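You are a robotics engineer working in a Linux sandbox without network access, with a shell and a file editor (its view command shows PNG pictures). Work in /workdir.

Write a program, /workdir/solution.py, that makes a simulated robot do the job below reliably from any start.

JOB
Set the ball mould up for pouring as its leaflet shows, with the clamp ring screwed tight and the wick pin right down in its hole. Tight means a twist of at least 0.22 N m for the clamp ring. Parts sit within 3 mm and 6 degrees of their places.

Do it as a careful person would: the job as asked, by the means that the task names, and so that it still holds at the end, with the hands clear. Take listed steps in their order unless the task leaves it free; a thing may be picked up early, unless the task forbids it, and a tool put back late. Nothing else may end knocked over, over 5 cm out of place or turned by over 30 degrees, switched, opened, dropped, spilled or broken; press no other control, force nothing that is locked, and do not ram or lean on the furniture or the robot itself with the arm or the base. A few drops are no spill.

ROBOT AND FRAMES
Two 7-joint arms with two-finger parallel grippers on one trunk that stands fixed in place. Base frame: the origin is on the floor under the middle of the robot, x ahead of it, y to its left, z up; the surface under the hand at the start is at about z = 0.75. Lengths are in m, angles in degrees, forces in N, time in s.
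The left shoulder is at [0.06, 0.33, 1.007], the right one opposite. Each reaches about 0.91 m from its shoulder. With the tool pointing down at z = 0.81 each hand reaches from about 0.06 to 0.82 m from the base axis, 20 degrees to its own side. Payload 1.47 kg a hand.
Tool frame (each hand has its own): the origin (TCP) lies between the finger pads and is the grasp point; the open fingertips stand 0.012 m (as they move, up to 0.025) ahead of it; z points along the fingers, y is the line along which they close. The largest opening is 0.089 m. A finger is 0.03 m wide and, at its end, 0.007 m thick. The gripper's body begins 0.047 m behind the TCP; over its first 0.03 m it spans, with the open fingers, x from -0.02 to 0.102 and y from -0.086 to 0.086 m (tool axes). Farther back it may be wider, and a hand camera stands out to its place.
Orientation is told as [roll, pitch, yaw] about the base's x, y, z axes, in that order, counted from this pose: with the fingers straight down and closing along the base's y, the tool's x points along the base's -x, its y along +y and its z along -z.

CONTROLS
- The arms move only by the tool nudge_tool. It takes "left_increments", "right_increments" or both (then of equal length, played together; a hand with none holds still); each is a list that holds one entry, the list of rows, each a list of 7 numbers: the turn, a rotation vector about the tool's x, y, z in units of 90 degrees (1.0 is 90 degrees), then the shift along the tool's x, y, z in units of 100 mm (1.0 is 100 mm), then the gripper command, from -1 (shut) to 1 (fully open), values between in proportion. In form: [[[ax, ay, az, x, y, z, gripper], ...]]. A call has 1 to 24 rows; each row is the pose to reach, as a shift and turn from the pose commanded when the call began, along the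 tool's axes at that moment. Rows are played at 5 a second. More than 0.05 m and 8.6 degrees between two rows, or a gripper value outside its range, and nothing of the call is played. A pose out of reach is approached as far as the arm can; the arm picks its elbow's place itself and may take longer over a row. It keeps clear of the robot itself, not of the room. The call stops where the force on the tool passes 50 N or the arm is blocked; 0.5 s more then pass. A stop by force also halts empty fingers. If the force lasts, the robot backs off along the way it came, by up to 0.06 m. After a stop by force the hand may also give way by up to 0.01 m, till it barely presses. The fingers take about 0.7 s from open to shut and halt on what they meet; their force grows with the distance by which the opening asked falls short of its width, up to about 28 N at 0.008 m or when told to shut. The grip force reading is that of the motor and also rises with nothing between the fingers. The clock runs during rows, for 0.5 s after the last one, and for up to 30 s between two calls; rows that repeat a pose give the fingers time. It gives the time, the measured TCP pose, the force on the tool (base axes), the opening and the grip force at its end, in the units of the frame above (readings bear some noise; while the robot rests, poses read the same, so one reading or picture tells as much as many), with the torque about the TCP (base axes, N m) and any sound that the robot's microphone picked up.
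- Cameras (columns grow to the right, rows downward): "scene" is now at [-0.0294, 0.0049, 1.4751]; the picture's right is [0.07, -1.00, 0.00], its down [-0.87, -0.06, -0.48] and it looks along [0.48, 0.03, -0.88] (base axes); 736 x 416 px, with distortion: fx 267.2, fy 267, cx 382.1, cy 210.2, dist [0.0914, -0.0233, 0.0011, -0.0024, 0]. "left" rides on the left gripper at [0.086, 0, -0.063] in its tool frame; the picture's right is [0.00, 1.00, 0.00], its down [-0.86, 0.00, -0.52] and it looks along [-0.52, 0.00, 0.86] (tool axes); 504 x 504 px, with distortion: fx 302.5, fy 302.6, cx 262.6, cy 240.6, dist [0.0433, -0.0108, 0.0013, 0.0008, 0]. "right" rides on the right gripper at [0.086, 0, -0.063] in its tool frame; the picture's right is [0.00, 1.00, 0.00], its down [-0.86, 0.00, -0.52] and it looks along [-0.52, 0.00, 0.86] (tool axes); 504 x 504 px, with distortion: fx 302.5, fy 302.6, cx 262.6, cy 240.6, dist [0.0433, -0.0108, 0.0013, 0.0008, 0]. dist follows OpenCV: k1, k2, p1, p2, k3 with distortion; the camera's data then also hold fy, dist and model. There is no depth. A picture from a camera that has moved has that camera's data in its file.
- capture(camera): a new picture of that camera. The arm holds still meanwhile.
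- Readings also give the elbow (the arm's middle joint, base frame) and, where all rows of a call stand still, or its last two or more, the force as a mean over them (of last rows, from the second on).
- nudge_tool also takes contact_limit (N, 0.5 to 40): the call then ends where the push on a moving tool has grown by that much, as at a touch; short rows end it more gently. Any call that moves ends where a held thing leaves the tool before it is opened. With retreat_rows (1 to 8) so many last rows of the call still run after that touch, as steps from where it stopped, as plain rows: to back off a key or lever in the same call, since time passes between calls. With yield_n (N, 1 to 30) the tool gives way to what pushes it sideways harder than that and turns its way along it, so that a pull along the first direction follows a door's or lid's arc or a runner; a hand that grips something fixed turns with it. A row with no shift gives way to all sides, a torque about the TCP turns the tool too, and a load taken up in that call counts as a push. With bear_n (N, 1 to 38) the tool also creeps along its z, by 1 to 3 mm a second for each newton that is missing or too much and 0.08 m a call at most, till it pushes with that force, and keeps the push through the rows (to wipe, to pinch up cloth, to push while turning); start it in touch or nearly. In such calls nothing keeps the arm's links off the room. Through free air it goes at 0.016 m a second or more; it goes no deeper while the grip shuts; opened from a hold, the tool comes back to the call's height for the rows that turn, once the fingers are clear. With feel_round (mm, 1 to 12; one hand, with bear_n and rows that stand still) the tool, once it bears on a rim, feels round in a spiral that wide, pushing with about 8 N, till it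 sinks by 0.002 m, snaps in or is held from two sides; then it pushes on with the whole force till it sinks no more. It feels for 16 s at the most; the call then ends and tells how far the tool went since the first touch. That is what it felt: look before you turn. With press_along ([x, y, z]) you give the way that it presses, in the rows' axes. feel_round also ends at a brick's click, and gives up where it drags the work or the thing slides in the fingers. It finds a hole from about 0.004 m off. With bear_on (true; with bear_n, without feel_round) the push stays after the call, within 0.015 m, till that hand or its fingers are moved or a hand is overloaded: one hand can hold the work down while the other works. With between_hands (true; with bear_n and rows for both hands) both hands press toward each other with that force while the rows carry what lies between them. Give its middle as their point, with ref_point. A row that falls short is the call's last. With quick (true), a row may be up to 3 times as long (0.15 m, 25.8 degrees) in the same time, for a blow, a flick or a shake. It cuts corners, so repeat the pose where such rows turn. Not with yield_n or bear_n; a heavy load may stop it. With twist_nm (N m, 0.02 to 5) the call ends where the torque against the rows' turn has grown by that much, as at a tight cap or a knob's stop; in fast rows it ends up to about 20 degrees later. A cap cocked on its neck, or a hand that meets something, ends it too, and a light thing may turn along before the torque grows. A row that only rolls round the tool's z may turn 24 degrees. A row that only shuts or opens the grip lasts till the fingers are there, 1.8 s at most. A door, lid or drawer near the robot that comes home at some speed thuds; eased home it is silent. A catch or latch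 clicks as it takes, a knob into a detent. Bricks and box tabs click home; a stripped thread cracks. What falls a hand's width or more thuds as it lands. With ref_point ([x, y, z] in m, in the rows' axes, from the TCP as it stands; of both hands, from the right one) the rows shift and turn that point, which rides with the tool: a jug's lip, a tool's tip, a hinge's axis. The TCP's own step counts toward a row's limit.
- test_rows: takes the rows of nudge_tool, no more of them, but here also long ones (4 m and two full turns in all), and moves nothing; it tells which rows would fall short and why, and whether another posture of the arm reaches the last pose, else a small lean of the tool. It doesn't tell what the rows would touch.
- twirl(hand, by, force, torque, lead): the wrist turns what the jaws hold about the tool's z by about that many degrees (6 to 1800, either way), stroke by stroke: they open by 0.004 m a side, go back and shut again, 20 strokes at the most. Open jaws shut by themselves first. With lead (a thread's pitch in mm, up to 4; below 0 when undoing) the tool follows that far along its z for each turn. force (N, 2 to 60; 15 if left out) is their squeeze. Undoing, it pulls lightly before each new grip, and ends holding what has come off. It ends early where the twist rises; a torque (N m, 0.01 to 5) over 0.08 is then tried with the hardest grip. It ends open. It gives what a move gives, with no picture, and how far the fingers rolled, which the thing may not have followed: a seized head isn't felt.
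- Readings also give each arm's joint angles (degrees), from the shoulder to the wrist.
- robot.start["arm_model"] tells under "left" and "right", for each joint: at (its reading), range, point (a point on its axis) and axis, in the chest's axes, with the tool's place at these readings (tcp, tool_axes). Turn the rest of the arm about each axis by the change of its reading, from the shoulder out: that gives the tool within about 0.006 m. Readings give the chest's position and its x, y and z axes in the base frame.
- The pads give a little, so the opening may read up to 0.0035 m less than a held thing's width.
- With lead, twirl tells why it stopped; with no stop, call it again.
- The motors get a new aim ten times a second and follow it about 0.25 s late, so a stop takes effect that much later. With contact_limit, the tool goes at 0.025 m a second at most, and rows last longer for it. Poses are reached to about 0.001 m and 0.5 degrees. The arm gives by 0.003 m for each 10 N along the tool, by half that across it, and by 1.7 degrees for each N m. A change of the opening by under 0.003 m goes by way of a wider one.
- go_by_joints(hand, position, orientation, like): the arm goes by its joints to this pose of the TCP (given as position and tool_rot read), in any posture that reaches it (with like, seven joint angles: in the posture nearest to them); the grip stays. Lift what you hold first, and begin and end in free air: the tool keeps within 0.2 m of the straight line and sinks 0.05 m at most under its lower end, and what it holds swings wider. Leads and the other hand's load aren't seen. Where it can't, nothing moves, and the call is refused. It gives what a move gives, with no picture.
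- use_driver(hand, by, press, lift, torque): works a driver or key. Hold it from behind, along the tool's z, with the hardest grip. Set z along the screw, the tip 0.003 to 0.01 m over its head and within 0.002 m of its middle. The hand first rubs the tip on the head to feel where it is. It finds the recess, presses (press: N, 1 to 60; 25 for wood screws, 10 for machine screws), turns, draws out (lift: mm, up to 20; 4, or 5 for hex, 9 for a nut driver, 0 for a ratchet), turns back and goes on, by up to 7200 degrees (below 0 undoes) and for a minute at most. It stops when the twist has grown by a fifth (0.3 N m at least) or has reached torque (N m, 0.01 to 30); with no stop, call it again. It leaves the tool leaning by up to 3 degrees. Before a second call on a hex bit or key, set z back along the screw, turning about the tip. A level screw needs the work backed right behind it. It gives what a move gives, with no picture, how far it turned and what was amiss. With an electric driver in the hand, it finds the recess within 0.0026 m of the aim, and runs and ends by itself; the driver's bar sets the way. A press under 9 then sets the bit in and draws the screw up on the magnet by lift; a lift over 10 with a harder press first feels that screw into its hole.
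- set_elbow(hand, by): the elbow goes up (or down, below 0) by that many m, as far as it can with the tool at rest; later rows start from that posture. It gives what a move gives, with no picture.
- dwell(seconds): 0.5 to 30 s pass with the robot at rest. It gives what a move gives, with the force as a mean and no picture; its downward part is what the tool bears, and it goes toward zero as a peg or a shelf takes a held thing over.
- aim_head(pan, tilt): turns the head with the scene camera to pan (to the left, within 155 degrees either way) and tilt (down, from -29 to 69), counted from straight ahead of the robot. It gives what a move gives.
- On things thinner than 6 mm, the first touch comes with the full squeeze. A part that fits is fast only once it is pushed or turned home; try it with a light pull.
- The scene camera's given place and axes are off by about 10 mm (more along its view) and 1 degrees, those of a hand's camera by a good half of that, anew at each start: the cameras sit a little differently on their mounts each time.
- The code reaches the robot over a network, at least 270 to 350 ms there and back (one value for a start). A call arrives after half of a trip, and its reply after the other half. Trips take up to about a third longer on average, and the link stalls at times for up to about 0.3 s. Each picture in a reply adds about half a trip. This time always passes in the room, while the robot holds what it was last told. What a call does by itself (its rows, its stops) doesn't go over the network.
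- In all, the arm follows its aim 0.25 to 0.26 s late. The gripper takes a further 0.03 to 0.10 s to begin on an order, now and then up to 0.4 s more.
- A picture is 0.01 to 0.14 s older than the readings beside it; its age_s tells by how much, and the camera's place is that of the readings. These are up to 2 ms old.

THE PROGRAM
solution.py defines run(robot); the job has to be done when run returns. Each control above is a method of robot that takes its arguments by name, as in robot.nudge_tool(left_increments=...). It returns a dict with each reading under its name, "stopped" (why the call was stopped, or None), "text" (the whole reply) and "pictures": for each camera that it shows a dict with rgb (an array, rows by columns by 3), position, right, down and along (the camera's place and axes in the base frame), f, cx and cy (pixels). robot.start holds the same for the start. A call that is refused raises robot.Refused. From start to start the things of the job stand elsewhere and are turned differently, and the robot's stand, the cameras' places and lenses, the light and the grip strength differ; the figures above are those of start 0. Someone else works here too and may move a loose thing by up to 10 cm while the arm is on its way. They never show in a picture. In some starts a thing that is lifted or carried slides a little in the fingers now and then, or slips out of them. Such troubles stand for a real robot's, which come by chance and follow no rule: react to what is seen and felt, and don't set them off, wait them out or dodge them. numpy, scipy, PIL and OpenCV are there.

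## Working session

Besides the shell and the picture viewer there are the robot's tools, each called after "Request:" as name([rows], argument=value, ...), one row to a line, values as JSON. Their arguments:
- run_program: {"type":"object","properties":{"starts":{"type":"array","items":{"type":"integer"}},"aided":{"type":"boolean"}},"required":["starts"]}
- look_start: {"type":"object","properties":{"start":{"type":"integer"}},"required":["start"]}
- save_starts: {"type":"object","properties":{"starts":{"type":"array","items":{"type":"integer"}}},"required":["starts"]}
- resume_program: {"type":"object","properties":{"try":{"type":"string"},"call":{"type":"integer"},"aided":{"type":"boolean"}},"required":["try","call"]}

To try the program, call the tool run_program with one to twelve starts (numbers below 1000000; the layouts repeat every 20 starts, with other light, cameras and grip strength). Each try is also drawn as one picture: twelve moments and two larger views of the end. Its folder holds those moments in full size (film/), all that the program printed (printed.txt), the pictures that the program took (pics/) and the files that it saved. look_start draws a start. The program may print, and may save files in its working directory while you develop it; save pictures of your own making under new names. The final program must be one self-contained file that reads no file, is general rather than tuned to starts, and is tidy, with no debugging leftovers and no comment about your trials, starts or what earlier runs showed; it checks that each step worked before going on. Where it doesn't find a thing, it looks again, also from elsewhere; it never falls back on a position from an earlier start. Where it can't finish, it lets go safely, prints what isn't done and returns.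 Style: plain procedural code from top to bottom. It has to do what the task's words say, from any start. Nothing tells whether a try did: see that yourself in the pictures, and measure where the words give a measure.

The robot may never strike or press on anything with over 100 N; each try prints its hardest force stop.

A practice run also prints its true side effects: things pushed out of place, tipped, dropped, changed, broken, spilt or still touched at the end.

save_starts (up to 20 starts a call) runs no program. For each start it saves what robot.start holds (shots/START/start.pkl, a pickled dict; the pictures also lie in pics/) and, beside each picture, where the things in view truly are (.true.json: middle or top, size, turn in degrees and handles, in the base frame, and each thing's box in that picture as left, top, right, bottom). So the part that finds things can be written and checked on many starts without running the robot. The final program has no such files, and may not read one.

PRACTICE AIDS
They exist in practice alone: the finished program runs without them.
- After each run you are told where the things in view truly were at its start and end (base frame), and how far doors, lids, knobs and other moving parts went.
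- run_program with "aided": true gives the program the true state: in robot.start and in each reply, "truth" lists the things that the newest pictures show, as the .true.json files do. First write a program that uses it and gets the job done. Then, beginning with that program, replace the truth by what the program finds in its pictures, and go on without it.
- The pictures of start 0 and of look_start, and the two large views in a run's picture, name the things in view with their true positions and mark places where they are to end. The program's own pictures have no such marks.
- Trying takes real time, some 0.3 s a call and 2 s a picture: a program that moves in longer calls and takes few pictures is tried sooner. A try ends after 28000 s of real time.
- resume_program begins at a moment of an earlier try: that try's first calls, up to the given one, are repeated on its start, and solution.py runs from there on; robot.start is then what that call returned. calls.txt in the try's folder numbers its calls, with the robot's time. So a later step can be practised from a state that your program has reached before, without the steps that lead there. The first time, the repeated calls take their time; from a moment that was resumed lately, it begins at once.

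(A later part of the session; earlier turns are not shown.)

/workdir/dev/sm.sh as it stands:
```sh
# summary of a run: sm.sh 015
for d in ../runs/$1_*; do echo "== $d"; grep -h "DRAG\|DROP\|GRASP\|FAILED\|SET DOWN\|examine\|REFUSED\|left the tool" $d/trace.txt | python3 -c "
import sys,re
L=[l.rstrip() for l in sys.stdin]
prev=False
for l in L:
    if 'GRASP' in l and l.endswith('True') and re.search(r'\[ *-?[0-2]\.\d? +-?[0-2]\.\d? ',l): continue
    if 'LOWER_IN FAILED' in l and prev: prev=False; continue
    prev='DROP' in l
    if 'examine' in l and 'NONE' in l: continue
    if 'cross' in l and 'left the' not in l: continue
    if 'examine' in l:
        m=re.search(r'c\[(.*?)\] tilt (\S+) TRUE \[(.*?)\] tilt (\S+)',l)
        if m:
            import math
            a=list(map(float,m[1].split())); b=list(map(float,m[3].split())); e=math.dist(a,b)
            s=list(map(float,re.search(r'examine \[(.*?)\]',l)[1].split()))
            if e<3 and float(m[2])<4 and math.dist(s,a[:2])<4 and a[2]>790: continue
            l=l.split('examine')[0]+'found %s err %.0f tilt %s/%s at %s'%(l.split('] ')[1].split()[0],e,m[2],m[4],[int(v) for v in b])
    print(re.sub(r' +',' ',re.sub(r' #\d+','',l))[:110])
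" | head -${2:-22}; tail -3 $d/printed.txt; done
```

```bash
cd /workdir/dev; sh sm.sh 016
```

```text
== ../runs/016_start12
460 === DROP pin stand 29.37 TRUE [550. 89. 919.] tilt 0
689 found pin err 1 tilt 87.0/86 at [319, -73, 753]
743 === DROP pin stand 55.08 TRUE [506. 68. 919.] tilt 1
855 found pin err 1 tilt 87.0/87 at [504, 50, 754]
855 GRASP pin left [-10. 0. 80.9] 0.10 cost 21 True
The mould is set up.
== ../runs/016_start4
504 === DROP pin pick 14.73 TRUE [514. 17. 893.] tilt 1
525 found pin err 2 tilt 87.0/87 at [527, 55, 754]
525 GRASP pin left [ 0. 0. -170.2] 0.04 cost 148 False
571 DRAG done TRUE [528. 55. 754.] tilt 87
582 found pin err 1 tilt 87.0/87 at [528, 55, 754]
582 GRASP pin left [ 10. -0. -170.7] 0.06 cost 168 False
630 DRAG done TRUE [526. 50. 754.] tilt 87
645 found pin err 1 tilt 87.0/87 at [526, 50, 754]
645 GRASP pin right [-10. 0. 6.9] 0.10 cost 121 True
688 DRAG done TRUE [513. 42. 754.] tilt 87
700 found pin err 0 tilt 87.0/87 at [513, 42, 754]
700 GRASP pin right [10. 0. 6.1] 0.10 cost 116 True
746 DRAG done TRUE [496. 40. 754.] tilt 87
756 found pin err 1 tilt 87.0/87 at [496, 40, 754]
756 GRASP pin right [10. 0. 2.4] 0.10 cost 111 True
800 DRAG done TRUE [486. 32. 754.] tilt 87
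811 found pin err 1 tilt 85.9/87 at [486, 32, 754]
811 GRASP pin left [ 0. -12. 8.6] 0.10 cost 31 True
857 nudge_tool left ['move', 'rise'] [426.5 26.3 790. ] [-0.2, -12.2, 8.9] F [0.2, -0.5, 1.2] w 0.20 | the hel
875 found pin err 2 tilt 87.0/87 at [487, 34, 754]
875 GRASP pin right [10. 0. 8.] 0.10 cost 76 True
938 === DROP pin pick 43.72 TRUE [503. 71. 920.] tilt 0
The mould is set up.
== ../runs/016_start5
441 === DROP pin pick 59.44 TRUE [555. -81. 893.] tilt 1
547 found pin err 1 tilt 87.0/87 at [524, -108, 754]
547 GRASP pin right [-10. 0. 26.9] 0.10 cost 26 True
599 === DROP pin stand 67.00 TRUE [493. -34. 920.] tilt 0
671 found pin err 0 tilt 87.0/87 at [486, -82, 754]
671 GRASP pin left [-10. 0. 70.2] 0.10 cost 19 True
The mould is set up.
== ../runs/016_start6
176 === DROP seal stand 47.92 TRUE [658. -50. 831.] tilt 0
207 found seal err 1 tilt 12.7/13 at [660, -56, 758]
233 GRASP seal right [ -6.4 11. -105.6] 0.00 cost 93 False
257 PICK FAILED seal (40, 74, 89)
269 found seal err 1 tilt 12.3/13 at [660, -56, 758]
269 GRASP seal right [ 0. 0.3 -72.8] 0.00 cost 109 False
298 PICK FAILED seal (74, 74, 89)
308 found seal err 1 tilt 12.5/13 at [660, -56, 758]
308 GRASP seal right [ -6.3 10.8 -104.7] 0.00 cost 139 False
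346 PICK FAILED seal (40, 74, 89)
357 found seal err 1 tilt 12.5/13 at [660, -56, 758]
357 GRASP seal right [ -0. 0.5 -72.7] 0.00 cost 144 False
386 PICK FAILED seal (74, 74, 89)
396 found seal err 1 tilt 12.3/13 at [660, -56, 758]
396 GRASP seal right [ -6.2 10.6 -104.8] 0.00 cost 184 False
434 PICK FAILED seal (40, 74, 89)
446 found seal err 1 tilt 12.1/12 at [659, -56, 758]
446 GRASP seal right [ -0. 0.1 -75.4] 0.00 cost 200 False
477 PICK FAILED seal (74, 74, 89)
487 found seal err 1 tilt 12.1/12 at [659, -56, 758]
487 GRASP seal right [ -6.1 10.4 -105.8] 0.00 cost 224 False
526 PICK FAILED seal (40, 74, 89)
The mould is set up.
```

```bash
cd /workdir/dev; ls -la; wc -l vis.py find.py hand.py mot.py plan.py main.py dev.py tr1.py; cat mk.sh; ls old; ls ../runs | tail -30
```

```text
total 236
drwxr-xr-x 3 agent agent  4096 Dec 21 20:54 .
drwxr-xr-x 8 agent agent  4096 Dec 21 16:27 ..
-rw-r--r-- 1 agent agent  1874 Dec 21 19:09 a1.py
-rw-r--r-- 1 agent agent  2516 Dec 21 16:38 ba.py
-rw-r--r-- 1 agent agent  1139 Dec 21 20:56 c1.py
-rw-r--r-- 1 agent agent   900 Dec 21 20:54 c2.py
-rw-r--r-- 1 agent agent  1025 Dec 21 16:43 dbg.py
-rw-r--r-- 1 agent agent   911 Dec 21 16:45 dbgrun.py
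-rw-r--r-- 1 agent agent  6571 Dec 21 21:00 dev.py
-rw-r--r-- 1 agent agent   690 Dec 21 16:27 e1.py
-rw-r--r-- 1 agent agent   625 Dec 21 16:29 e2.py
-rw-r--r-- 1 agent agent  2888 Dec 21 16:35 e3.py
-rw-r--r-- 1 agent agent  3518 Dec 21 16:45 e4.py
-rw-r--r-- 1 agent agent 15325 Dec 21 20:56 find.py
-rw-r--r-- 1 agent agent  4592 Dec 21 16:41 g1.py
-rw-r--r-- 1 agent agent  1413 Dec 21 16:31 geo.py
-rw-r--r-- 1 agent agent  1618 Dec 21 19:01 h1.py
-rw-r--r-- 1 agent agent  4217 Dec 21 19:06 hand.py
-rw-r--r-- 1 agent agent  1631 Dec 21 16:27 lib0.py
-rw-r--r-- 1 agent agent  1124 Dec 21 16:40 m1.py
-rw-r--r-- 1 agent agent 22700 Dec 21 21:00 main.py
-rw-r--r-- 1 agent agent   217 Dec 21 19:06 mk.sh
-rw-r--r-- 1 agent agent   714 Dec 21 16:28 mont.py
-rw-r--r-- 1 agent agent  4020 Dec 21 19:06 mot.py
-rw-r--r-- 1 agent agent   805 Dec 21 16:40 mounts.pkl
drwxr-xr-x 4 agent agent  4096 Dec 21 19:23 old
-rw-r--r-- 1 agent agent   509 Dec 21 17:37 p1.py
-rw-r--r-- 1 agent agent  1589 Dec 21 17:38 p2.py
-rw-r--r-- 1 agent agent  1147 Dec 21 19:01 p3.py
-rw-r--r-- 1 agent agent  7646 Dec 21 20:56 plan.py
-rw-r--r-- 1 agent agent   694 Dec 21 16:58 r1.py
-rw-r--r-- 1 agent agent  1350 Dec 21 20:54 re1.py
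-rw-r--r-- 1 agent agent   964 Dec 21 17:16 show.py
-rw-r--r-- 1 agent agent  1169 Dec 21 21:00 sm.sh
-rw-r--r-- 1 agent agent  1193 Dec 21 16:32 t1.py
-rw-r--r-- 1 agent agent   397 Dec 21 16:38 t2.py
-rw-r--r-- 1 agent agent  1286 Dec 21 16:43 t3.py
-rw-r--r-- 1 agent agent  1942 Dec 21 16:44 t4.py
-rw-r--r-- 1 agent agent  1237 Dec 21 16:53 t5.py
-rw-r--r-- 1 agent agent  1386 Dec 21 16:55 t6.py
-rw-r--r-- 1 agent agent  1678 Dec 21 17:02 t7.py
-rw-r--r-- 1 agent agent  1146 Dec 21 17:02 t8.py
-rw-r--r-- 1 agent agent  1447 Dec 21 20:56 tr1.py
-rw-r--r-- 1 agent agent 15574 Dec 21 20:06 vis.py
  337 vis.py
  284 find.py
   67 hand.py
  113 mot.py
  176 plan.py
  486 main.py
  101 dev.py
   35 tr1.py
 1599 total
cd /workdir/dev; cat vis.py find.py hand.py mot.py plan.py main.py dev.py $1 > ../solution.py; python3 -c "import ast;ast.parse(open(\"../solution.py\").read())"; python3 -m pyflakes ../solution.py 2>/dev/null | head
find.py
mot.py
v10
v11
vis.py
012_start14
012_start15
012_start16
012_start17
012_start18
012_start19
012_start20
012_start21
012_start23
012_start24
012_start25
012_start30
013_start15
013_start16
013_start17
013_start18
013_start20
013_start21
014_start3
014_start4
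014_start5
014_start7
015_start12
015_start5
015_start6
015_start9
016_start12
016_start4
016_start5
016_start6
```

```bash
cd /workdir/dev; cat main.py
```

```text
ORDER = ('lower', 'seal', 'upper', 'ring', 'pin')
SURVEY_VIEWS = ((-0.17, 0.13, 17), (-0.03, 0.13, 5))
CALIBRATION_VIEWS = ((20, -20, -0.08, 0.0, 0.91), (-40, 10, -0.02, -0.04, 0.90), (-40, -15, 0.0, 0.08, 0.90),
                     (95, 0, -0.07, 0.03, 0.90), (95, -20, 0.01, -0.05, 0.91))
TORQUE, RING_DOWN = 0.3, 0.036


def view_from(hand, at, axes):
    travel(hand, within_reach(hand, at, axes), axes)
    return look(hand)


def view_down(hand, x, y, z, pitch):
    axes = facing(0, pitch)
    return view_from(hand, np.array([x, y, z]) - axes @ CAMERA_AT, axes)


def find_stand():
    for pan, tilt in ((0, 56), (25, 50), (-25, 50), (0, 68), (0, 40)):
        call('aim_head', pan=pan, tilt=tilt)
        cam = camera(state['robot'].capture(camera='scene')['pictures']['scene'])
        middle = spot_stand(cam)
        if middle is not None:
            state.update(middle=middle, leaflets=find_leaflets([cam], middle))
            return
    raise RuntimeError('the blue stand was not found')


def calibrate_hand(hand):
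    """Finds how the hand's camera sits, and where this arm sees the stand. Returns the pictures taken."""
    take_turn(hand)
    side, (x, y, _) = SIDE[hand], state['middle']
    pics = [view_down(hand, x + dx, y + dy * side, 1.10, pitch)['pic'] for dx, dy, pitch in SURVEY_VIEWS]
    for shift in (0.0, 0.02):
        close = [view_from(hand, [x + dx - shift, y + dy * side, z + shift], facing(yaw * side, pitch))['pic']
                 for yaw, pitch, dx, dy, z in CALIBRATION_VIEWS]
        pics += close
        found = calibrate(close, state['middle'])
        if found and found[2] > 0.5:
            state['mount'][hand], state['stand'][hand], _ = found
            state['middle'] = np.array([*found[1]['at'][:2], TABLE])
            return pics
    return []


def survey():
    """Finds the stand, the leaflets, the parts and whatever else is on the table."""
    for hand in SIDE:
        park(hand)
    find_stand()
    cams = [camera(pic, state['mount'][hand]) for hand in SIDE for pic in calibrate_hand(hand)]
    if not cams:
        raise RuntimeError('the stand could not be measured')
    middle = state['middle']
    near = find_leaflets(cams, middle)
    state['leaflets'] = near + [leaflet for leaflet in state['leaflets']
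                                if all(np.linalg.norm(leaflet['at'] - other['at']) > 0.3 for other in near)]
    for name in ORDER:
        thing, merit = find_upright(name, cams, middle, [middle], state['leaflets'])
        if merit > SURE:
            state['parts'][name] = thing
    known = [thing_at('stand', middle), *state['parts'].values()]
    state['spots'], state['clutter'] = map_table(cams, middle, state['leaflets'], known)


def off_stand(point):
    return np.linalg.norm(point[:2] - state['middle'][:2])


def seated(thing):
    name, height = thing['name'], thing['at'][2] - TABLE
    lowest = RING_DOWN if name == 'ring' else PARTS[name]['seat']
    return (lowest - 0.002 < height < PARTS[name]['seat'] + 0.0025 and tilt_of(thing) < 6
            and off_stand(middle_of(thing)) < (0.008 if name == 'pin' else 0.004))


def nearer_hands(at):
    return sorted(state['stand'], key=lambda hand: max(np.linalg.norm(at - SHOULDER[hand]), 0.66) + 0.02 * (hand in state['parked']))


def examine(name, spot):
    """Looks closely at a spot from three sides; returns the part if it is there."""
    hand = nearer_hands(spot)[0]
    take_turn(hand)
    above = np.array([*spot[:2], TABLE + 0.175])
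    cams = [view_from(hand, above + rolled(hand, spot, roll)[:, 0] * 0.02, rolled(hand, spot, roll)) for roll in (10, 70, 130)]
    stack = stack_at(state['stand'][hand])
    if off_stand(spot) < 0.01:
        thing, merit = find_on_stand(name, cams, stack)
        if merit > 0.55 and seated(thing):
            return thing
    else:
        thing, merit = find_upright(name, cams, spot, taken_places(name), state['leaflets'])
        merit *= bool(thing) and np.linalg.norm(thing['at'][:2] - spot[:2]) < 0.05
    other, other_merit = find_any_way(name, cams, spot, stack, state['holders'])
    if other_merit > merit + 0.08:
        thing, merit = other, other_merit
    return thing if merit > SURE else None


def taken_places(name):
    return [state['middle']] + [middle_of(thing) for other, thing in state['parts'].items() if other != name]


def likely_spots(name):
    """Yields spots where a part may be: first round its last place, then all over the working area."""
    part, middle = PARTS[name], state['middle']
    last = state['last'].get(name, middle)
    if name in state['last'] and off_stand(last) > 0.025:
        yield last
    if name in state['last'] and off_stand(last) < 0.06:
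        yield middle
    rounds = [(nearer_hands(last)[0], last, 1.03, ((-0.08, 0.06), (-0.08, -0.06), (0.0, 0.0)))]
    rounds += [(hand, middle + [0, 0.16 * SIDE[hand], 0], 1.08, ((-0.27, -0.1), (-0.27, 0.12), (-0.05, 0.12), (-0.05, -0.1)))
               for hand in nearer_hands(last)]
    for hand, around, z, offsets in rounds:
        take_turn(hand)
        cams = [view_down(hand, around[0] + dx, around[1] + dy, z, 12) for dx, dy in offsets]
        taken = taken_places(name)
        thing, merit = find_upright(name, cams, around, taken, state['leaflets'])
        if merit > SURE:
            yield middle_of(thing)
        spots = blobs(name, cams, around, part['blob'][0] if name != 'seal' else 0.008, taken, state['leaflets'])
        for _, spot in sorted(spots, key=lambda entry: np.linalg.norm(entry[1][:2] - last[:2]) - entry[0])[:3]:
            yield spot
        yield middle


def search(name):
    for _ in range(2):
        examined = []
        for spot in likely_spots(name):
            if all(np.linalg.norm(spot[:2] - other[:2]) > 0.025 for other in examined):
                examined.append(spot)
                thing = examine(name, spot)
                if thing:
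                    state['parts'][name] = thing
                    return
    raise RuntimeError(f"the {PARTS[name]['title']} was not found")


def grasp_point(thing, axes, band):
    """Where the TCP goes to grip this band of a part, and how deep the fingertips then reach past the band's middle."""
    axis, stand = thing['axes'][:, 2], next(iter(state['stand'].values()))
    depth = band['pivot'] - band['hold'] if axes[:, 2] @ axis < -0.85 else 0.01
    tips = thing['at'] + axis * band['pivot'] + axes @ [band.get('shift', 0) * (axis @ axes[:, 0]), 0, depth]
    corners = tips + lattice(1, 0.5, axes[:, 0] * 0.015, axes[:, 1] * (band['gap'] / 2 + 0.007))
    on_plate = (abs((corners - stand['at']) @ stand['axes'])[:, :2] < 0.047).all(1)
    lost = max((TABLE + 0.001 + 0.008 * on_plate - corners[:, 2]).max(), 0) / -axes[2, 2]
    return tips - axes[:, 2] * (lost + tip_ahead(band['width'])), depth - lost


def grip_axes(thing):
    """Yields each pitch to the part's axis with the tool axes that come from above and close across the part."""
    tilt, axis = tilt_of(thing), thing['axes'][:, 2]
    lean = Rot.from_euler('yz', [math.radians(tilt), math.atan2(axis[1], axis[0])]).as_matrix()
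    pitches = np.arange(-36, 85, 12) if tilt < 45 else tilt + np.arange(-36, 37, 12)
    for pitch in [*pitches, *-pitches] if thing['name'] == 'pin' and tilt > 45 else pitches:
        grips = [lean @ facing(yaw, pitch) for yaw in range(0, 360, 10)]
        yield pitch, [axes for axes in grips if axes[2, 2] < -0.79]


def onward_cost(hand, thing, band, pitch):
    """What it costs to go on from such a grip, and whether that is straight into the stand or by way of the table."""
    name, part = thing['name'], PARTS[thing['name']]
    detour = 30 if name == 'pin' else 15 + (max(pitch - 55, 0) / 15) ** 2
    standing = tilt_of(thing) < 8 and off_stand(middle_of(thing)) > 0.04
    if band['width'] != part['width'] or not (-12 <= pitch <= 102 if name == 'pin' else -12 <= pitch <= 0 and standing):
        return detour, False
    tipped, grip_at = facing(0).T @ facing(0, pitch), state['middle'] + UP * (part['seat'] + part['pivot'])
    cost = best_roll(hand, grip_at, lambda axes: (grip_at - axes @ tipped[:, 2] * 0.015, axes @ tipped), hand_boxes(band['gap']),
                     obstacles([name, 'stand']), stack_top() + 0.015 - part['seat'])[0] - min(pitch, 0) / 4
    return min(cost, detour), cost < detour


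def choose_grasp(thing):
    """The best hand, axes and band for gripping a part, with the cost of that grip."""
    name, middle = thing['name'], middle_of(thing)
    on_stand = off_stand(middle) < 0.025 or name != 'pin' and off_stand(middle) < 0.04 and middle[2] > TABLE + 0.04
    points = obstacles([name, 'stand'] if on_stand else [name])
    failed = [grasp for grasp in state['failed'] if np.linalg.norm(grasp['middle'] - middle) < 0.02]
    bands = LYING_PIN_GRIPS if name == 'pin' and tilt_of(thing) > 45 else [PARTS[name]]
    options = []
    for (pitch, grips), hand, (rank, band) in itertools.product(grip_axes(thing), state['stand'], enumerate(bands)):
        onward, straight_in = onward_cost(hand, thing, band, pitch) if grips else (0, False)
        for axes in grips:
            at, depth = grasp_point(thing, axes, band)
            cost = onward + pose_cost(hand, at, axes, hand_boxes(band['gap']), points, 0.07) + 0.3 * (hand in state['parked'])
            cost += 4 * rank + 10 * (1 + axes[2, 2]) + abs(pitch) / 100
            cost += max(0.01 - depth, 0) / 0.001 + max((0.002 if name == 'pin' else 0.001) - depth, 0) / 0.00003
            cost += sum(12 + 15 * (np.trace(grasp['axes'].T @ axes) > 2.8) for grasp in failed if grasp['band'] is band)
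            options.append(dict(cost=cost, hand=hand, axes=axes, band=band, straight_in=straight_in, middle=middle))
    return min(options, key=lambda option: option['cost'])


def held(hand, load=None):
    at, axes = tool(hand)
    load = load or state['load']
    return thing_at(load['name'], at + axes @ load['at'], axes @ load['axes'])


def in_hand(hand, thing):
    at, axes = tool(hand)
    return thing_at(thing['name'], (thing['at'] - at) @ axes, axes.T @ thing['axes'])


def holding(hand):
    return opening(hand) > state['grip'][hand] + 0.0015


def upright_pose(foot, axes):
    """The tool pose near these axes that stands the load upright with its foot at this place."""
    load = state['load']
    axes = swing(axes @ load['axes'][:, 2], UP) @ axes
    return foot - axes @ load['at'], axes


def way_out(thing, at, axes):
    """How far the hand has to go back for its fingertips to be clear of a part."""
    return max(((at - body_points(thing)) @ axes[:, 2]).max() + 0.035, 0.01)


def pick(thing, grasp):
    """Comes up to the part, looking at each stage whether it is still there, and grips it."""
    hand, axes, band = grasp['hand'], grasp['axes'], grasp['band']
    at, back = grasp_point(thing, axes, band)[0], -axes[:, 2]
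    out = way_out(thing, at, axes)
    travel(hand, within_reach(hand, at + back * (out + 0.05), axes), axes)
    grip(hand, band['gap'])
    there = True
    for short, within in ((out, 0.002), (0.0, 0.002), (0.0, 0.0006)):
        if there:
            thing, support = settle(thing, [look(hand)], 0.009)
            at = grasp_point(thing, axes, band)[0] + back * short
            there = support > 0.22 and (move(hand, at, axes, 0.02, within, contact_limit=5) or arrived(hand, at, axes, 0.0025))
    if there and abs(grip(hand, band['narrow'] - 0.012) - band['width'] + 0.001) < 0.004 and holding(hand):
        load = in_hand(hand, thing)
        middle = (load['at'] + load['axes'][:, 2] * band['pivot']) * [1, 0, 1]
        load['axes'] = swing(load['axes'][:, 2], load['axes'][:, 2] * [1, 0, 1]) @ load['axes']
        load['at'] = middle - load['axes'][:, 2] * band['pivot']
        state.update(load=load, gripped=load)
        return True
    grip(hand, band['gap'])
    move(hand, tool(hand)[0] + back * (way_out(thing, *tool(hand)) + 0.02))
    grip(hand, OPEN)
    return False


def lift(hand):
    """Draws the load straight up until it is clear of the stand, its holder or the table."""
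    thing = held(hand)
    below = stack_top() if off_stand(middle_of(thing)) < 0.05 else 0.034 * (thing['name'] == 'pin')
    rise(hand, max(TABLE + below - body_points(thing)[:, 2].min(), 0.005) + 0.012, step=0.01)


def plain_spots(hand, hover, axes):
    """Three places beside the stand where the camera sees the pin's tip against the bare table."""
    at, axes = upright_pose(hover, axes)
    sight, points = unit(hover - at - axes @ CAMERA_AT), obstacles()

    def merit(spot):
        behind = points - spot
        behind = behind[behind @ sight > 0]
        room = (np.linalg.norm(np.cross(behind, sight), axis=1) / (1 + 6 * behind @ sight)).min(initial=1.0)
        pose = at + spot - hover, axes
        return 100 * min(room, 0.02) - 10 * np.linalg.norm(spot - hover) - strain(hand, *pose) - crowding(*pose, hand_boxes(0.012), points)

    spots = sorted(hover + lattice(0.1, 0.02), key=merit)
    chosen = [spots.pop()]
    while len(chosen) < 3:
        spot = spots.pop()
        if all(np.linalg.norm(spot - other) > 0.025 for other in chosen):
            chosen.append(spot)
    return chosen


def see_load(hand, hover, axes):
    """Brings the load near the stand and finds how it sits in the fingers; None if that is not clear."""
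    if state['load']['name'] == 'pin':
        cams = []
        for spot in plain_spots(hand, hover, axes):
            if not travel(hand, *upright_pose(spot, axes), 0.025) or not holding(hand):
                return None
            cams.append(in_tool_frame(look(hand)))
        return fit_pin(cams, state['gripped'])
    if not travel(hand, *upright_pose(hover, axes), 0.025) or not holding(hand):
        return None
    thing, support = fit_in_hand(look(hand), held(hand, state['gripped']), tool(hand)[1])
    return in_hand(hand, thing) if support > 0.33 else None


def hover_over(hand):
    """Brings the load upright over the stand. Returns the tool's axes, or None if that failed."""
    name, stand = state['load']['name'], state['stand'][hand]['at']
    seat, hover = stand + UP * PARTS[name]['seat'], stand + UP * (stack_top() + 0.014)
    axes = best_roll(hand, stand, lambda axes: upright_pose(seat, axes), hand_boxes(PARTS[name]['gap']),
                     obstacles(['stand']), hover[2] - seat[2])[2]
    for _ in range(4):
        load, expected = see_load(hand, hover, axes), state['load']
        if not load:
            return None
        state['load'] = load
        if not differs(load, expected, 0.004):
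            return axes if move(hand, *upright_pose(hover, axes), 0.02, 0.001) and holding(hand) else None
    return None


def lower_in(hand):
    """Lowers the load into its seat; True if it may be let go there. The funnel holds a pin that won't go right down."""
    name, stand = state['load']['name'], state['stand'][hand]['at']
    part = PARTS[name]

    def down():
        return held(hand)['at'][2] - stand[2] < part['seat'] + part['drop']

    for attempt in range(4 if name == 'pin' else 2):
        axes = hover_over(hand)
        if axes is not None and move(hand, *upright_pose(stand + UP * (part['entry'] + 0.003), axes), 0.005, 0.0005, contact_limit=5):
            move(hand, *upright_pose(stand + UP * (part['seat'] - 0.006), axes), 0.004, contact_limit=5)
            if holding(hand) and attempt and not down():
                play(hand, [row(hand)] * 4, bear_n=8, feel_round=3, press_along=(-tool(hand)[1][2]).tolist())
            if holding(hand) and (down() and (name != 'pin' or head_upright(hand)) or attempt == 3):
                return True
        if not holding(hand):
            break
        lift(hand)
    return False


def head_upright(hand):
    """A pin that has missed the funnel is pushed aslant in the fingers."""
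    return tilt_of(fit_in_hand(look(hand), dict(held(hand), name='head'), tool(hand)[1])[0]) < 16


def set_down(hand):
    """Puts the load on a free spot of the table, ready for a better grip: the pin flat, other parts as upright as can be."""
    load, points, boxes = state['load'], obstacles(), hand_boxes(opening(hand) + 0.018)
    pitch = math.degrees(math.atan2(load['axes'][0, 2], -load['axes'][2, 2]))
    if load['name'] == 'pin':
        pitch = max(pitch - math.copysign(87, pitch), -25)
    pitch = min(pitch + 360 * (pitch < -90), 55)

    def spot_cost(spot):
        room = np.linalg.norm(points[:, :2] - spot[:2], axis=1).min()
        return (max(0.08 - room, 0) / 0.012) ** 2 + off_stand(spot) / 0.1 + strain(hand, spot + UP * 0.1, facing(0))

    options = []
    for spot, roll in itertools.product(sorted(state['spots'], key=spot_cost)[:4], range(-20, 311, 10)):
        axes = rolled(hand, spot, roll, pitch)
        body, top = body_points(load) @ axes.T, axes @ load['axes'][:, 2]
        at = spot - [*body.mean(0)[:2], body[:, 2].min()]
        cost = pose_cost(hand, at, axes, boxes, points, 0.03)
        if top[2] < 0.7:
            again = facing(math.degrees(math.atan2(-top[1], -top[0])))
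            cost += pose_cost(hand, at + axes @ middle_of(load) + UP * 0.02, again, boxes, points, 0.07)
        options.append((cost, at, axes))
    _, at, axes = min(options, key=lambda option: option[0])
    travel(hand, at + UP * 0.03, axes, 0.025)
    if holding(hand):
        move(hand, tool(hand)[0] - UP * (body_points(held(hand))[:, 2].min() - TABLE + 0.015), step=0.004, contact_limit=4)


def let_go(hand):
    """Opens the fingers where they are and draws the hand back."""
    thing, (at, axes) = held(hand), tool(hand)
    grip(hand, opening(hand) + 0.018)
    state['load'], state['last'][thing['name']] = None, middle_of(thing)
    clear = at - axes[:, 2] * (way_out(thing, at, axes) + 0.01) + UP * 0.004
    higher = np.array([*clear[:2], max(clear[2], TABLE + stack_top() + 0.04)])
    follow(hand, [(at + UP * 0.003, axes), (clear, axes), (higher, axes)], 0.015)
    grip(hand, OPEN)


def drag(pin):
    """Presses the shut fingers on the head of a pin that lies too close to something, and draws it into the open."""
    head, points = middle_of(pin), obstacles(['pin'])

    def room(spot):
        return min(np.linalg.norm((points - spot)[:, :2], axis=1).min(), off_stand(spot) - 0.05)

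    way, options = max(circle(1, 0, 24)[0], key=lambda way: room(head + way * 0.03)), []
    for hand, angle in itertools.product(state['stand'], (0.0, 0.2, 0.4)):
        lean = turn(np.cross(UP, way) * angle)
        above = head + lean[:, 2] * (0.006 + tip_ahead(0))
        cost, at, axes = best_roll(hand, head, lambda axes: (above, lean @ axes), hand_boxes(0), points, 0.05)
        options.append((cost + 10 * angle, hand, at, axes))
    _, hand, at, axes = min(options, key=lambda option: option[0])
    take_turn(hand)
    travel(hand, at - axes[:, 2] * 0.07, axes)
    grip(hand, 0)
    if move(hand, at - axes[:, 2] * 0.006, axes, 0.02, 0.001, contact_limit=4):
        move(hand, at + axes[:, 2] * 0.003, step=0.002, contact_limit=2)
        play(hand, [row(hand, shift=way @ axes * far) for far in np.linspace(0, 0.045, 16)], bear_n=2)
    move(hand, tool(hand)[0] - axes[:, 2] * 0.07)
    grip(hand, OPEN)


def transfer(thing):
    """Takes a part to its seat or, if it lies badly or will not go in, to a better place on the table."""
    grasp = choose_grasp(thing)
    name, hand = thing['name'], grasp['hand']
    if name == 'pin' and tilt_of(thing) > 45 and grasp['cost'] > 60 + 10 * state['drags']:
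        state['drags'] += 1
        drag(thing)
        picked = False
    else:
        take_turn(hand)
        picked = pick(thing, grasp)
    del state['parts'][name]
    state['last'][name] = middle_of(thing)
    state['holders'] += holder(thing)
    if not picked:
        state['failed'].append(grasp)
        return
    state['unchecked'] = True
    lift(hand)
    if holding(hand) and not (grasp['straight_in'] and lower_in(hand)) and holding(hand):
        set_down(hand)
    let_go(hand)


def turn_ring(ring, by):
    """Turns the ring on its thread; True if the twist rose to the torque."""
    hand = nearer_hands(state['middle'])[0]
    take_turn(hand)
    stand, gap = state['stand'][hand]['at'], PARTS['ring']['width'] + 0.016
    axes = rolled(hand, stand, 30)
    at = grasp_point(thing_at('ring', [*stand[:2], ring['at'][2] + 0.002]), axes, PARTS['ring'])[0]
    travel(hand, at + UP * 0.06, axes)
    grip(hand, gap)
    stopped = None
    if move(hand, at, axes, 0.02, 0.0005, contact_limit=5):
        for _ in range(3 if by > 0 else 1):
            stopped = stopped or call('twirl', hand=hand, by=by, force=20, torque=TORQUE, lead=math.copysign(2, by))
    grip(hand, gap)
    rise(hand, 0.92 - tool(hand)[0][2], step=0.015)
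    grip(hand, OPEN)
    return 'torque' in (stopped or '')


def assemble():
    """Fits the parts in their order. A part counts as fitted once it has been seen in its seat."""
    twisted = False
    for _ in range(36):
        if len(state['fitted']) == len(ORDER):
            return
        name = ORDER[len(state['fitted'])]
        if name not in state['parts']:
            search(name)
        thing = state['parts'][name]
        if not seated(thing):
            twisted = False
            if state['unchecked'] and off_stand(middle_of(thing)) > 0.05 and name not in ('lower', 'pin'):
                state['last'][state['fitted'].pop()] = state['middle']
                state['unchecked'] = False
            else:
                transfer(thing)
            continue
        del state['parts'][name]
        state['last'][name], state['unchecked'] = state['middle'], False
        if name != 'ring' or twisted and thing['at'][2] < TABLE + RING_DOWN + 0.002:
            state['fitted'].append(name)
        elif twisted:
            turn_ring(thing, -360)
            twisted = False
        else:
            twisted = turn_ring(thing, 1440)
    raise RuntimeError('too many attempts')


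def run(robot):
    state.update(robot=robot, reading=robot.start, grip={hand: OPEN for hand in SIDE}, parked=set(),
                 mount={hand: np.zeros(6) for hand in SIDE}, offset={hand: np.zeros(3) for hand in SIDE},
                 offsets={hand: [] for hand in SIDE}, middle=np.zeros(3), stand={}, leaflets=[], clutter=np.zeros((0, 3)),
                 parts={}, last={}, holders=[], failed=[], fitted=[], unchecked=False, drags=0, load=None)
    try:
        survey()
        assemble()
    except RuntimeError as trouble:
        print(f'Stopped: {trouble}.')
    for hand in SIDE:
        park(hand)
    undone = [PARTS[name]['title'] for name in ORDER if name not in state['fitted']]
    print('Not fitted: ' + ', '.join(undone) if undone else 'The mould is set up.')
```

```bash
cd /workdir/dev; mkdir -p old/v12; cp vis.py find.py hand.py mot.py plan.py main.py dev.py tr1.py old/v12/; cat vis.py
```

```text
import itertools
import math
import cv2
import numpy as np
from scipy.optimize import least_squares
from scipy.spatial.transform import Rotation as Rot

TABLE = 0.75
UP = np.array([0.0, 0.0, 1.0])
DOWN_POSE = np.diag([-1.0, 1.0, -1.0])

SHAPES = {
    'stand': dict(
        body=[(0, 0), (45, 0), (45, 8), (26, 8), (26, 44), (25, 45), (23, 45), (23, 8), (0, 8)],
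        rims=[(22.95, 44.9), (25.8, 8)],
        walls=[(25.8, 10, 25.8, 42)]),
    'lower': dict(
        body=[(0, 0), (20.5, 0), (22, 1.5), (22, 22), (26, 22), (26, 30), (22, 30), (22, 40), (21, 41),
              (19.3, 41), (17, 31), (10, 24), (0, 21)],
        rims=[(19.3, 40.7), (22.1, 39.9), (26.05, 29.9), (22.05, 29.9), (26, 21.8), (21.9, 1.5), (3.2, 21.4)],
        walls=[(26, 23, 26, 29), (22, 3, 22, 20), (22, 31, 22, 39)]),
    'seal': dict(
        body=[(22.6, 0), (26, 0), (26, 5), (22.6, 5)],
        rims=[(25.95, 4.9), (22.6, 4.7), (25.9, 0.1), (22.6, 0)],
        walls=[(25.9, 1, 25.9, 4)]),
    'upper': dict(
        body=[(0, 0), (26, 0), (26, 8.5), (22, 8.5), (20.5, 15), (16.5, 22), (11.2, 26), (11.2, 41), (15, 48),
              (12.3, 48), (7.5, 40), (7.5, 20), (0, 20)],
        rims=[(15.05, 47.7), (12.35, 47.7), (26.1, 8.5), (22.2, 8.5), (26.05, -0.2), (11.3, 25.5)],
        walls=[(26, 1, 26, 7), (11.2, 27, 11.2, 40), (11.8, 42, 14.6, 47)]),
    'ring': dict(
        body=[(26.4, 0), (29.5, 0), (29.5, 35), (23, 35), (23, 32), (26.4, 32)],
        rims=[(23.05, 34.9), (29.25, 34.8), (29.3, 0), (26.4, 0.7)],
        walls=[(29.7, 2, 29.7, 33)]),
    'pin': dict(
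        body=[(0, 0), (1.5, 0), (1.5, 82), (6, 82), (6, 98), (0, 98)],
        rims=[(5.8, 96.9), (5.8, 82.7)],
        walls=[(5.85, 84, 5.85, 96), (1.45, 2, 1.45, 80)]),
    'head': dict(
        body=[(0, 82), (6, 82), (6, 98), (0, 98)],
        rims=[(5.8, 96.9), (5.8, 82.7)],
        walls=[(5.85, 84, 5.85, 96)]),
    'rest': dict(
        body=[(0, 0), (32, 0), (32, 7.5), (24, 7.5), (24, 18), (20, 18), (20, 21.5), (0, 21.5)],
        rims=[(31.75, 7.4), (31.9, 0), (19.7, 21.4)], walls=[]),
    'block': dict(body=[(0, 0), (28, 0), (28, 34), (0, 34)], rims=[], walls=[]),
}
PLATE, PLATE_TOP, BOLT_AT, BOLT_R, BOLT_TOP = 44.7, 7.2, 35.9, 3.8, 8.5
CELL = 0.25


def unit(v):
    return v / np.maximum(np.linalg.norm(v, axis=-1, keepdims=True), 1e-12)


def turn(vec):
    return Rot.from_rotvec(vec).as_matrix()


def swing(start, end):
    """The smallest turn that takes one direction to another."""
    return Rot.align_vectors([unit(end)], [start])[0].as_matrix()


def solid(name):
    shape = SHAPES[name]
    if 'raster' not in shape:
        img = np.zeros((480, 240), np.uint8)
        outline = np.array(shape['body'], float) / CELL + [0, 20]
        cv2.fillPoly(img, [np.round(outline).astype(np.int32)], 1)
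        shape['raster'] = cv2.erode(img, np.ones((5, 5), np.uint8), borderType=cv2.BORDER_REPLICATE) > 0
    return shape['raster']


def camera(pic, mount=np.zeros(6)):
    u, _, vt = np.linalg.svd(np.stack([pic['right'], pic['down'], pic['along']], 1))
    axes = u @ vt
    return dict(pic=pic, at=np.asarray(pic['position']) + axes @ mount[:3], axes=axes @ turn(mount[3:]))


def project(cam, points):
    pic = cam['pic']
    q = (np.asarray(points) - cam['at']) @ cam['axes']
    depth = np.maximum(q[..., 2], 1e-3)
    x, y = np.clip(q[..., 0] / depth, -1.9, 1.9), np.clip(q[..., 1] / depth, -1.9, 1.9)
    k1, k2, p1, p2, k3 = pic.get('dist', np.zeros(5))
    r2 = np.minimum(x * x + y * y, 3.0)
    k = 1 + r2 * (k1 + r2 * (k2 + r2 * k3))
    xd = x * k + 2 * p1 * x * y + p2 * (r2 + 2 * x * x)
    yd = y * k + p1 * (r2 + 2 * y * y) + 2 * p2 * x * y
    return np.stack([pic['f'] * xd + pic['cx'], pic.get('fy', pic['f']) * yd + pic['cy']], -1)


def sample(img, px):
    flat = px.reshape(-1, 2).astype(np.float32)
    count = len(flat)
    flat = np.concatenate([flat, np.zeros((-count % 500 + 500, 2), np.float32)]).reshape(-1, 500, 2)
    out = cv2.remap(img, flat, None, cv2.INTER_LINEAR)
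    return out.reshape((-1,) + img.shape[2:])[:count].reshape(px.shape[:-1] + img.shape[2:])


def slopes(pic):
    if 'slopes' not in pic:
        img = cv2.GaussianBlur(pic['rgb'].astype(np.float32), (0, 0), 0.6)
        level = np.sqrt(cv2.GaussianBlur(img.mean(2), (0, 0), 5) / 100 + 0.1)[..., None]
        pic['slopes'] = [cv2.Scharr(img, -1, *d) / 32 / level for d in ((1, 0), (0, 1))]
    return pic['slopes']


def contrast(pic, px, normal):
    gx, gy = slopes(pic)
    return np.linalg.norm(sample(gx, px) * normal[..., :1] + sample(gy, px) * normal[..., 1:], axis=-1)


def circle(r, z, count, x=0.0, y=0.0):
    a = np.arange(count) * 2 * np.pi / count
    return (np.stack([x + r * np.cos(a), y + r * np.sin(a), z + 0 * a], 1),
            np.stack([-np.sin(a), np.cos(a), 0 * a], 1))


def outline(thing, eye):
    """points and tangents in the thing's own frame"""
    shape = SHAPES[thing['name']]
    eye = (eye - thing['at']) @ thing['axes'] * 1000
    pieces = [circle(r, z, int(12 + 2.2 * r)) for r, z in shape['rims']]
    far, heading = math.hypot(eye[0], eye[1]), math.atan2(eye[1], eye[0])
    for r0, z0, r1, z1 in shape['walls']:
        s = (r1 - r0) / (z1 - z0)
        z = np.linspace(z0, z1, int(2 + (z1 - z0) / 1.5))
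        r = r0 + s * (z - z0)
        c = (r + s * (eye[2] - z)) / max(far, 1e-6)
        z, r, c = z[abs(c) < 0.9], r[abs(c) < 0.9], c[abs(c) < 0.9]
        a = np.r_[heading + np.arccos(c), heading - np.arccos(c)]
        z, r = np.r_[z, z], np.r_[r, r]
        pieces.append((np.stack([r * np.cos(a), r * np.sin(a), z], 1),
                       np.stack([s * np.cos(a), s * np.sin(a), 1 + 0 * a], 1)))
    if thing['name'] == 'stand':
        t = np.linspace(-0.93, 0.93, 24) * PLATE
        for k in range(4):
            quarter = turn(UP * k * np.pi / 2)
            near = (eye @ quarter)[0] > PLATE + 0.35 * eye[2]
            for z in (PLATE_TOP, 0.0) if near else (PLATE_TOP,):
                pieces.append((np.stack([PLATE + 0 * t, t, z + 0 * t], 1) @ quarter.T, np.tile(quarter[:, 1], (24, 1))))
            pieces.append(circle(BOLT_R, BOLT_TOP, 14, *(quarter @ [BOLT_AT, BOLT_AT, 0])[:2]))
    ids = np.concatenate([np.full(len(p), k) for k, (p, _) in enumerate(pieces)])
    return np.concatenate([p for p, _ in pieces]) / 1000, np.concatenate([t for _, t in pieces]), ids


def inside(points, things):
    out = np.zeros(points.shape[:-1], bool)
    for thing in things:
        q = (points - thing['at']) @ thing['axes'] * (1000 / CELL)
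        col = np.minimum(np.hypot(q[..., 0], q[..., 1]) + 0.5, 239).astype(int)
        row = np.clip(q[..., 2] + 20.5, 0, 479).astype(int)
        out |= solid(thing['name'])[row, col]
    return out


def hidden(points, eye, things):
    path = points[:, None] + unit(eye - points)[:, None] * np.r_[1:12:0.7, 12:110:1.5][:, None] / 1000
    return inside(path, things).any(1)


def behind_fingers(cam, points):
    pic = cam['pic']
    if 'tool' not in pic:
        return np.zeros(points.shape[:-1], bool)
    at, axes, width = pic['tool']
    eye, q = (cam['at'] - at) @ axes, (points - at) @ axes
    tip = 0.026 - 0.012 * (width / 0.089) ** 2
    out = np.zeros(points.shape[:-1], bool)
    for half, inner, outer, front in ((0.0165, width / 2 - 0.001, width / 2 + 0.011, tip),
                                      (0.018, width / 2 - 0.001, width / 2 + 0.03, tip - 0.02),
                                      (0.025, 0.0, 0.09, -0.04)):
        for side in (1, -1):
            way = (q - eye) * [1, side, 1] + 1e-9
            a = (np.array([-half, inner, -0.1]) - eye * [1, side, 1]) / way
            b = (np.array([half, outer, front]) - eye * [1, side, 1]) / way
            enter, leave = np.minimum(a, b).max(-1), np.maximum(a, b).min(-1)
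            out |= (enter < leave) & (enter < 1) & (leave > 0)
    return out


def in_view(cam, points):
    px = project(cam, points)
    rows, cols = cam['pic']['rgb'].shape[:2]
    framed = (px > 4).all(-1) & (px[..., 0] < cols - 5) & (px[..., 1] < rows - 5)
    return framed & ((points - cam['at']) @ cam['axes'][:, 2] > 0.02) & ~behind_fingers(cam, points)


def visible_edges(cam, thing, others=()):
    own, tangent, ids = outline(thing, cam['at'])
    points = thing['at'] + own @ thing['axes'].T
    keep = in_view(cam, points) & ~hidden(points, cam['at'], [thing, *others])
    own, points, tangent = own[keep], points[keep], tangent[keep] @ thing['axes'].T
    px = project(cam, points)
    along = unit(project(cam, points + tangent * 1e-4) - px)
    return own, px, np.stack([-along[:, 1], along[:, 0]], 1), ids[keep]


def snap(pic, px, normal, reach):
    steps = np.arange(-reach - 0.5, reach + 0.6, 0.5)
    c = contrast(pic, px[:, None] + normal[:, None] * steps[:, None], normal[:, None])
    mid = c[:, 1:-1]
    peak = (mid >= c[:, :-2]) & (mid > c[:, 2:])
    merit = peak * mid / (mid + 8) * np.exp(-0.5 * (steps[1:-1] / (0.8 * reach)) ** 2)
    k, i = merit.argmax(1), np.arange(len(px))
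    at = px + normal * steps[k + 1][:, None]
    a, b, c = contrast(pic, at + normal * np.array([-0.8, 0, 0.8])[:, None, None], normal)
    shift = np.clip(0.4 * (c - a) / np.maximum(2 * b - a - c, 1e-3), -0.5, 0.5)
    weight = (merit[i, k] > 0) * np.clip((b - 2.5) / 10, 0, 1)
    return at + normal * shift[:, None], weight


def thing_at(name, at, axes=np.eye(3)):
    return dict(name=name, at=np.array(at, float), axes=axes)


def moved(thing, x, frame=np.eye(3), pivot=0.0):
    spin = turn(frame @ x[3:6])
    arm = thing['axes'][:, 2] * pivot
    return thing_at(thing['name'], thing['at'] + frame @ x[:3] + arm - spin @ arm, spin @ thing['axes'])


def adjust(build, sigma, reaches, x=None):
    sigma = np.asarray(sigma, float)
    x = np.zeros(len(sigma)) if x is None else np.array(x, float)
    free = np.flatnonzero(sigma)
    for reach in reaches:
        views = build(x)
        edges = [visible_edges(*view) for view in views]
        snaps = [snap(cam['pic'], px, normal, reach) for (cam, *_), (_, px, normal, _) in zip(views, edges)]

        def misses(views):
            return np.concatenate([((project(cam, thing['at'] + own @ thing['axes'].T) - goal) * normal).sum(1)
                                   for (cam, thing, _), (own, _, normal, _), (goal, _) in zip(views, edges, snaps)])

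        miss, weight = misses(views), np.concatenate([w for _, w in snaps])
        if len(miss) < 12:
            return x, 0.0
        slope = np.stack([(misses(build(x + np.eye(len(x))[k] * 1e-5)) - miss) / 1e-5 for k in free], 1)
        step = np.zeros(len(free))
        for spread in np.geomspace(reach, 0.35 * reach, 8):
            w = weight / (1 + ((miss + slope @ step) / spread) ** 2)
            step = -np.linalg.solve(slope.T @ (slope * w[:, None]) + np.diag(sigma[free] ** -2.0),
                                    slope.T @ (w * miss) + x[free] / sigma[free] ** 2)
        x[free] += step
    return x, float(np.mean((abs(miss + slope @ step) < 0.7) * np.minimum(3 * weight, 1)))


def edge_field(pic, blur):
    """Each pixel's edge direction as a vector of twice its angle, near 1 long on a clear edge."""
    if ('field', blur) not in pic:
        gx, gy = slopes(pic)
        field = np.stack([(gx * gx - gy * gy).sum(-1), 2 * (gx * gy).sum(-1)], -1) / ((gx * gx + gy * gy).sum(-1)[..., None] + 60)
        pic['field', blur] = cv2.GaussianBlur(field, (0, 0), blur) if blur else field
    return pic['field', blur]


def edge_scores(thing, cams, shifts, others=(), blur=0):
    """For each shift of the thing: how well the pictures' edges run along its outline."""
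    total, count = np.zeros(len(shifts)), 0
    for cam in cams:
        own, _, normal, _ = visible_edges(cam, thing, others)
        every = 1 + len(own) // (70 if blur else 220)
        own, (nx, ny) = own[::every], normal[::every].T
        field = sample(edge_field(cam['pic'], blur), project(cam, thing['at'] + own @ thing['axes'].T + shifts[:, None]))
        total += field[..., 0] @ (nx * nx - ny * ny) + field[..., 1] @ (2 * nx * ny)
        count += len(own)
    return total / max(count, 30)


def lattice(reach, step, first=(1, 0, 0), second=(0, 1, 0)):
    t = np.arange(-round(reach / step), round(reach / step) + 1) * step
    return (t[:, None, None] * np.array(first) + t[None, :, None] * np.array(second)).reshape(-1, 3)


def locate(thing, cams, reach, others=(), sigma=(0.003, 0.003, 0, 0, 0, 0)):
    shifts = lattice(reach, min(max(reach / 10, 0.0006), 0.0015))
    start = thing_at(thing['name'], thing['at'] + shifts[edge_scores(thing, cams, shifts, others).argmax()], thing['axes'])
    x, support = adjust(lambda x: [(cam, moved(start, x), others) for cam in cams], sigma, (2.5, 1.5, 1.0))
    return moved(start, x), support


def colour(pic, kind):
    if 'colours' not in pic:
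        img = cv2.GaussianBlur(pic['rgb'].astype(np.float32), (0, 0), 0.9) + 3
        r, g, b = np.moveaxis(img, -1, 0)
        cloth = (g > 1.06 * r) & (g > 1.03 * b) & (g > 35)
        table = np.median(img[cloth], 0) if cloth.sum() > 2000 else np.array([92, 120, 95.0])
        light, red, blue = g / table[1], 0.86 * r / g * table[1] / table[0], 0.79 * b / g * table[1] / table[2]
        green = (red > 0.7) & (red < 0.95) & (blue > 0.66) & (blue < 0.88) & (light > 0.2)
        grey = ~green & (red > 0.85) & (red < 1.45) & (blue > 0.83) & (blue < 1.2)
        pic['colours'] = dict(
            table=green, metal=grey & (light > 0.3), paper=grey & (light > 0.7),
            black=(light < 0.3) & (red < 1.4) & (blue < 1.4) | grey & (light < 0.8) & (red < 1.08) & (blue > 0.92),
            blue=(blue > 1.15 * red) & (blue > 1.12), red=(red > 1.75) & (blue > 0.55),
            yellow=(blue < 0.48) & (red > 0.95) & (red < 2.5) & (light > 0.08),
            wood=(red > 1.08) & (red < 1.7) & (blue > 0.5) & (blue < 0.83))
    return pic['colours'][kind].astype(np.float32)


def stand_hull(stand):
    corners = [(x, y, z) for x in (-45, 45) for y in (-45, 45) for z in (1, 7)]
    return stand['at'] + np.concatenate([corners, circle(26, 44, 24)[0]]) @ stand['axes'].T / 1000


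def calibrate(pics, guess):
    ways = circle(1, 0, 24)[0][:, :2]
    seen = []
    for pic in pics:
        cam = camera(pic)
        count, labels, stats, middles = cv2.connectedComponentsWithStats(colour(pic, 'blue').astype(np.uint8))
        expected = project(cam, stand_hull(thing_at('stand', guess)))
        area = cv2.contourArea(cv2.convexHull(expected.astype(np.float32)))
        off = np.linalg.norm(middles - expected.mean(0), axis=1)
        fits = (stats[:, 4] > 0.5 * area) & (stats[:, 4] < 1.5 * area) & (off < 0.7 * math.sqrt(area))
        if fits.any():
            blob = np.argwhere(labels == np.where(fits, off, np.inf).argmin())[:, ::-1]
            seen.append((pic, (blob @ ways.T).max(0)))
    if len(seen) < 3:
        return None

    def stand_of(x):
        return thing_at('stand', guess + x[6:9], turn(UP * x[9]))

    def misses(x):
        hull = stand_hull(stand_of(x))
        return np.concatenate([(project(camera(pic, x[:6]), hull) @ ways.T).max(0) - reach for pic, reach in seen]
                              + [x[:9] / sigma[:9]])

    sigma = np.array([0.01, 0.01, 0.01, 0.008, 0.008, 0.008, 0.05, 0.05, 0.001, 1])
    x = min((least_squares(misses, np.eye(10)[9] * yaw, loss='soft_l1', x_scale=sigma) for yaw in (-0.5, 0, 0.5)),
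            key=lambda fit: fit.cost).x
    sigma[8] = 0.0003
    x, support = adjust(lambda x: [(camera(pic, x[:6]), stand_of(x), ()) for pic, _ in seen], sigma, (2.5, 1.5, 1.5, 1.0), x)
    return x[:6], stand_of(x), support
```

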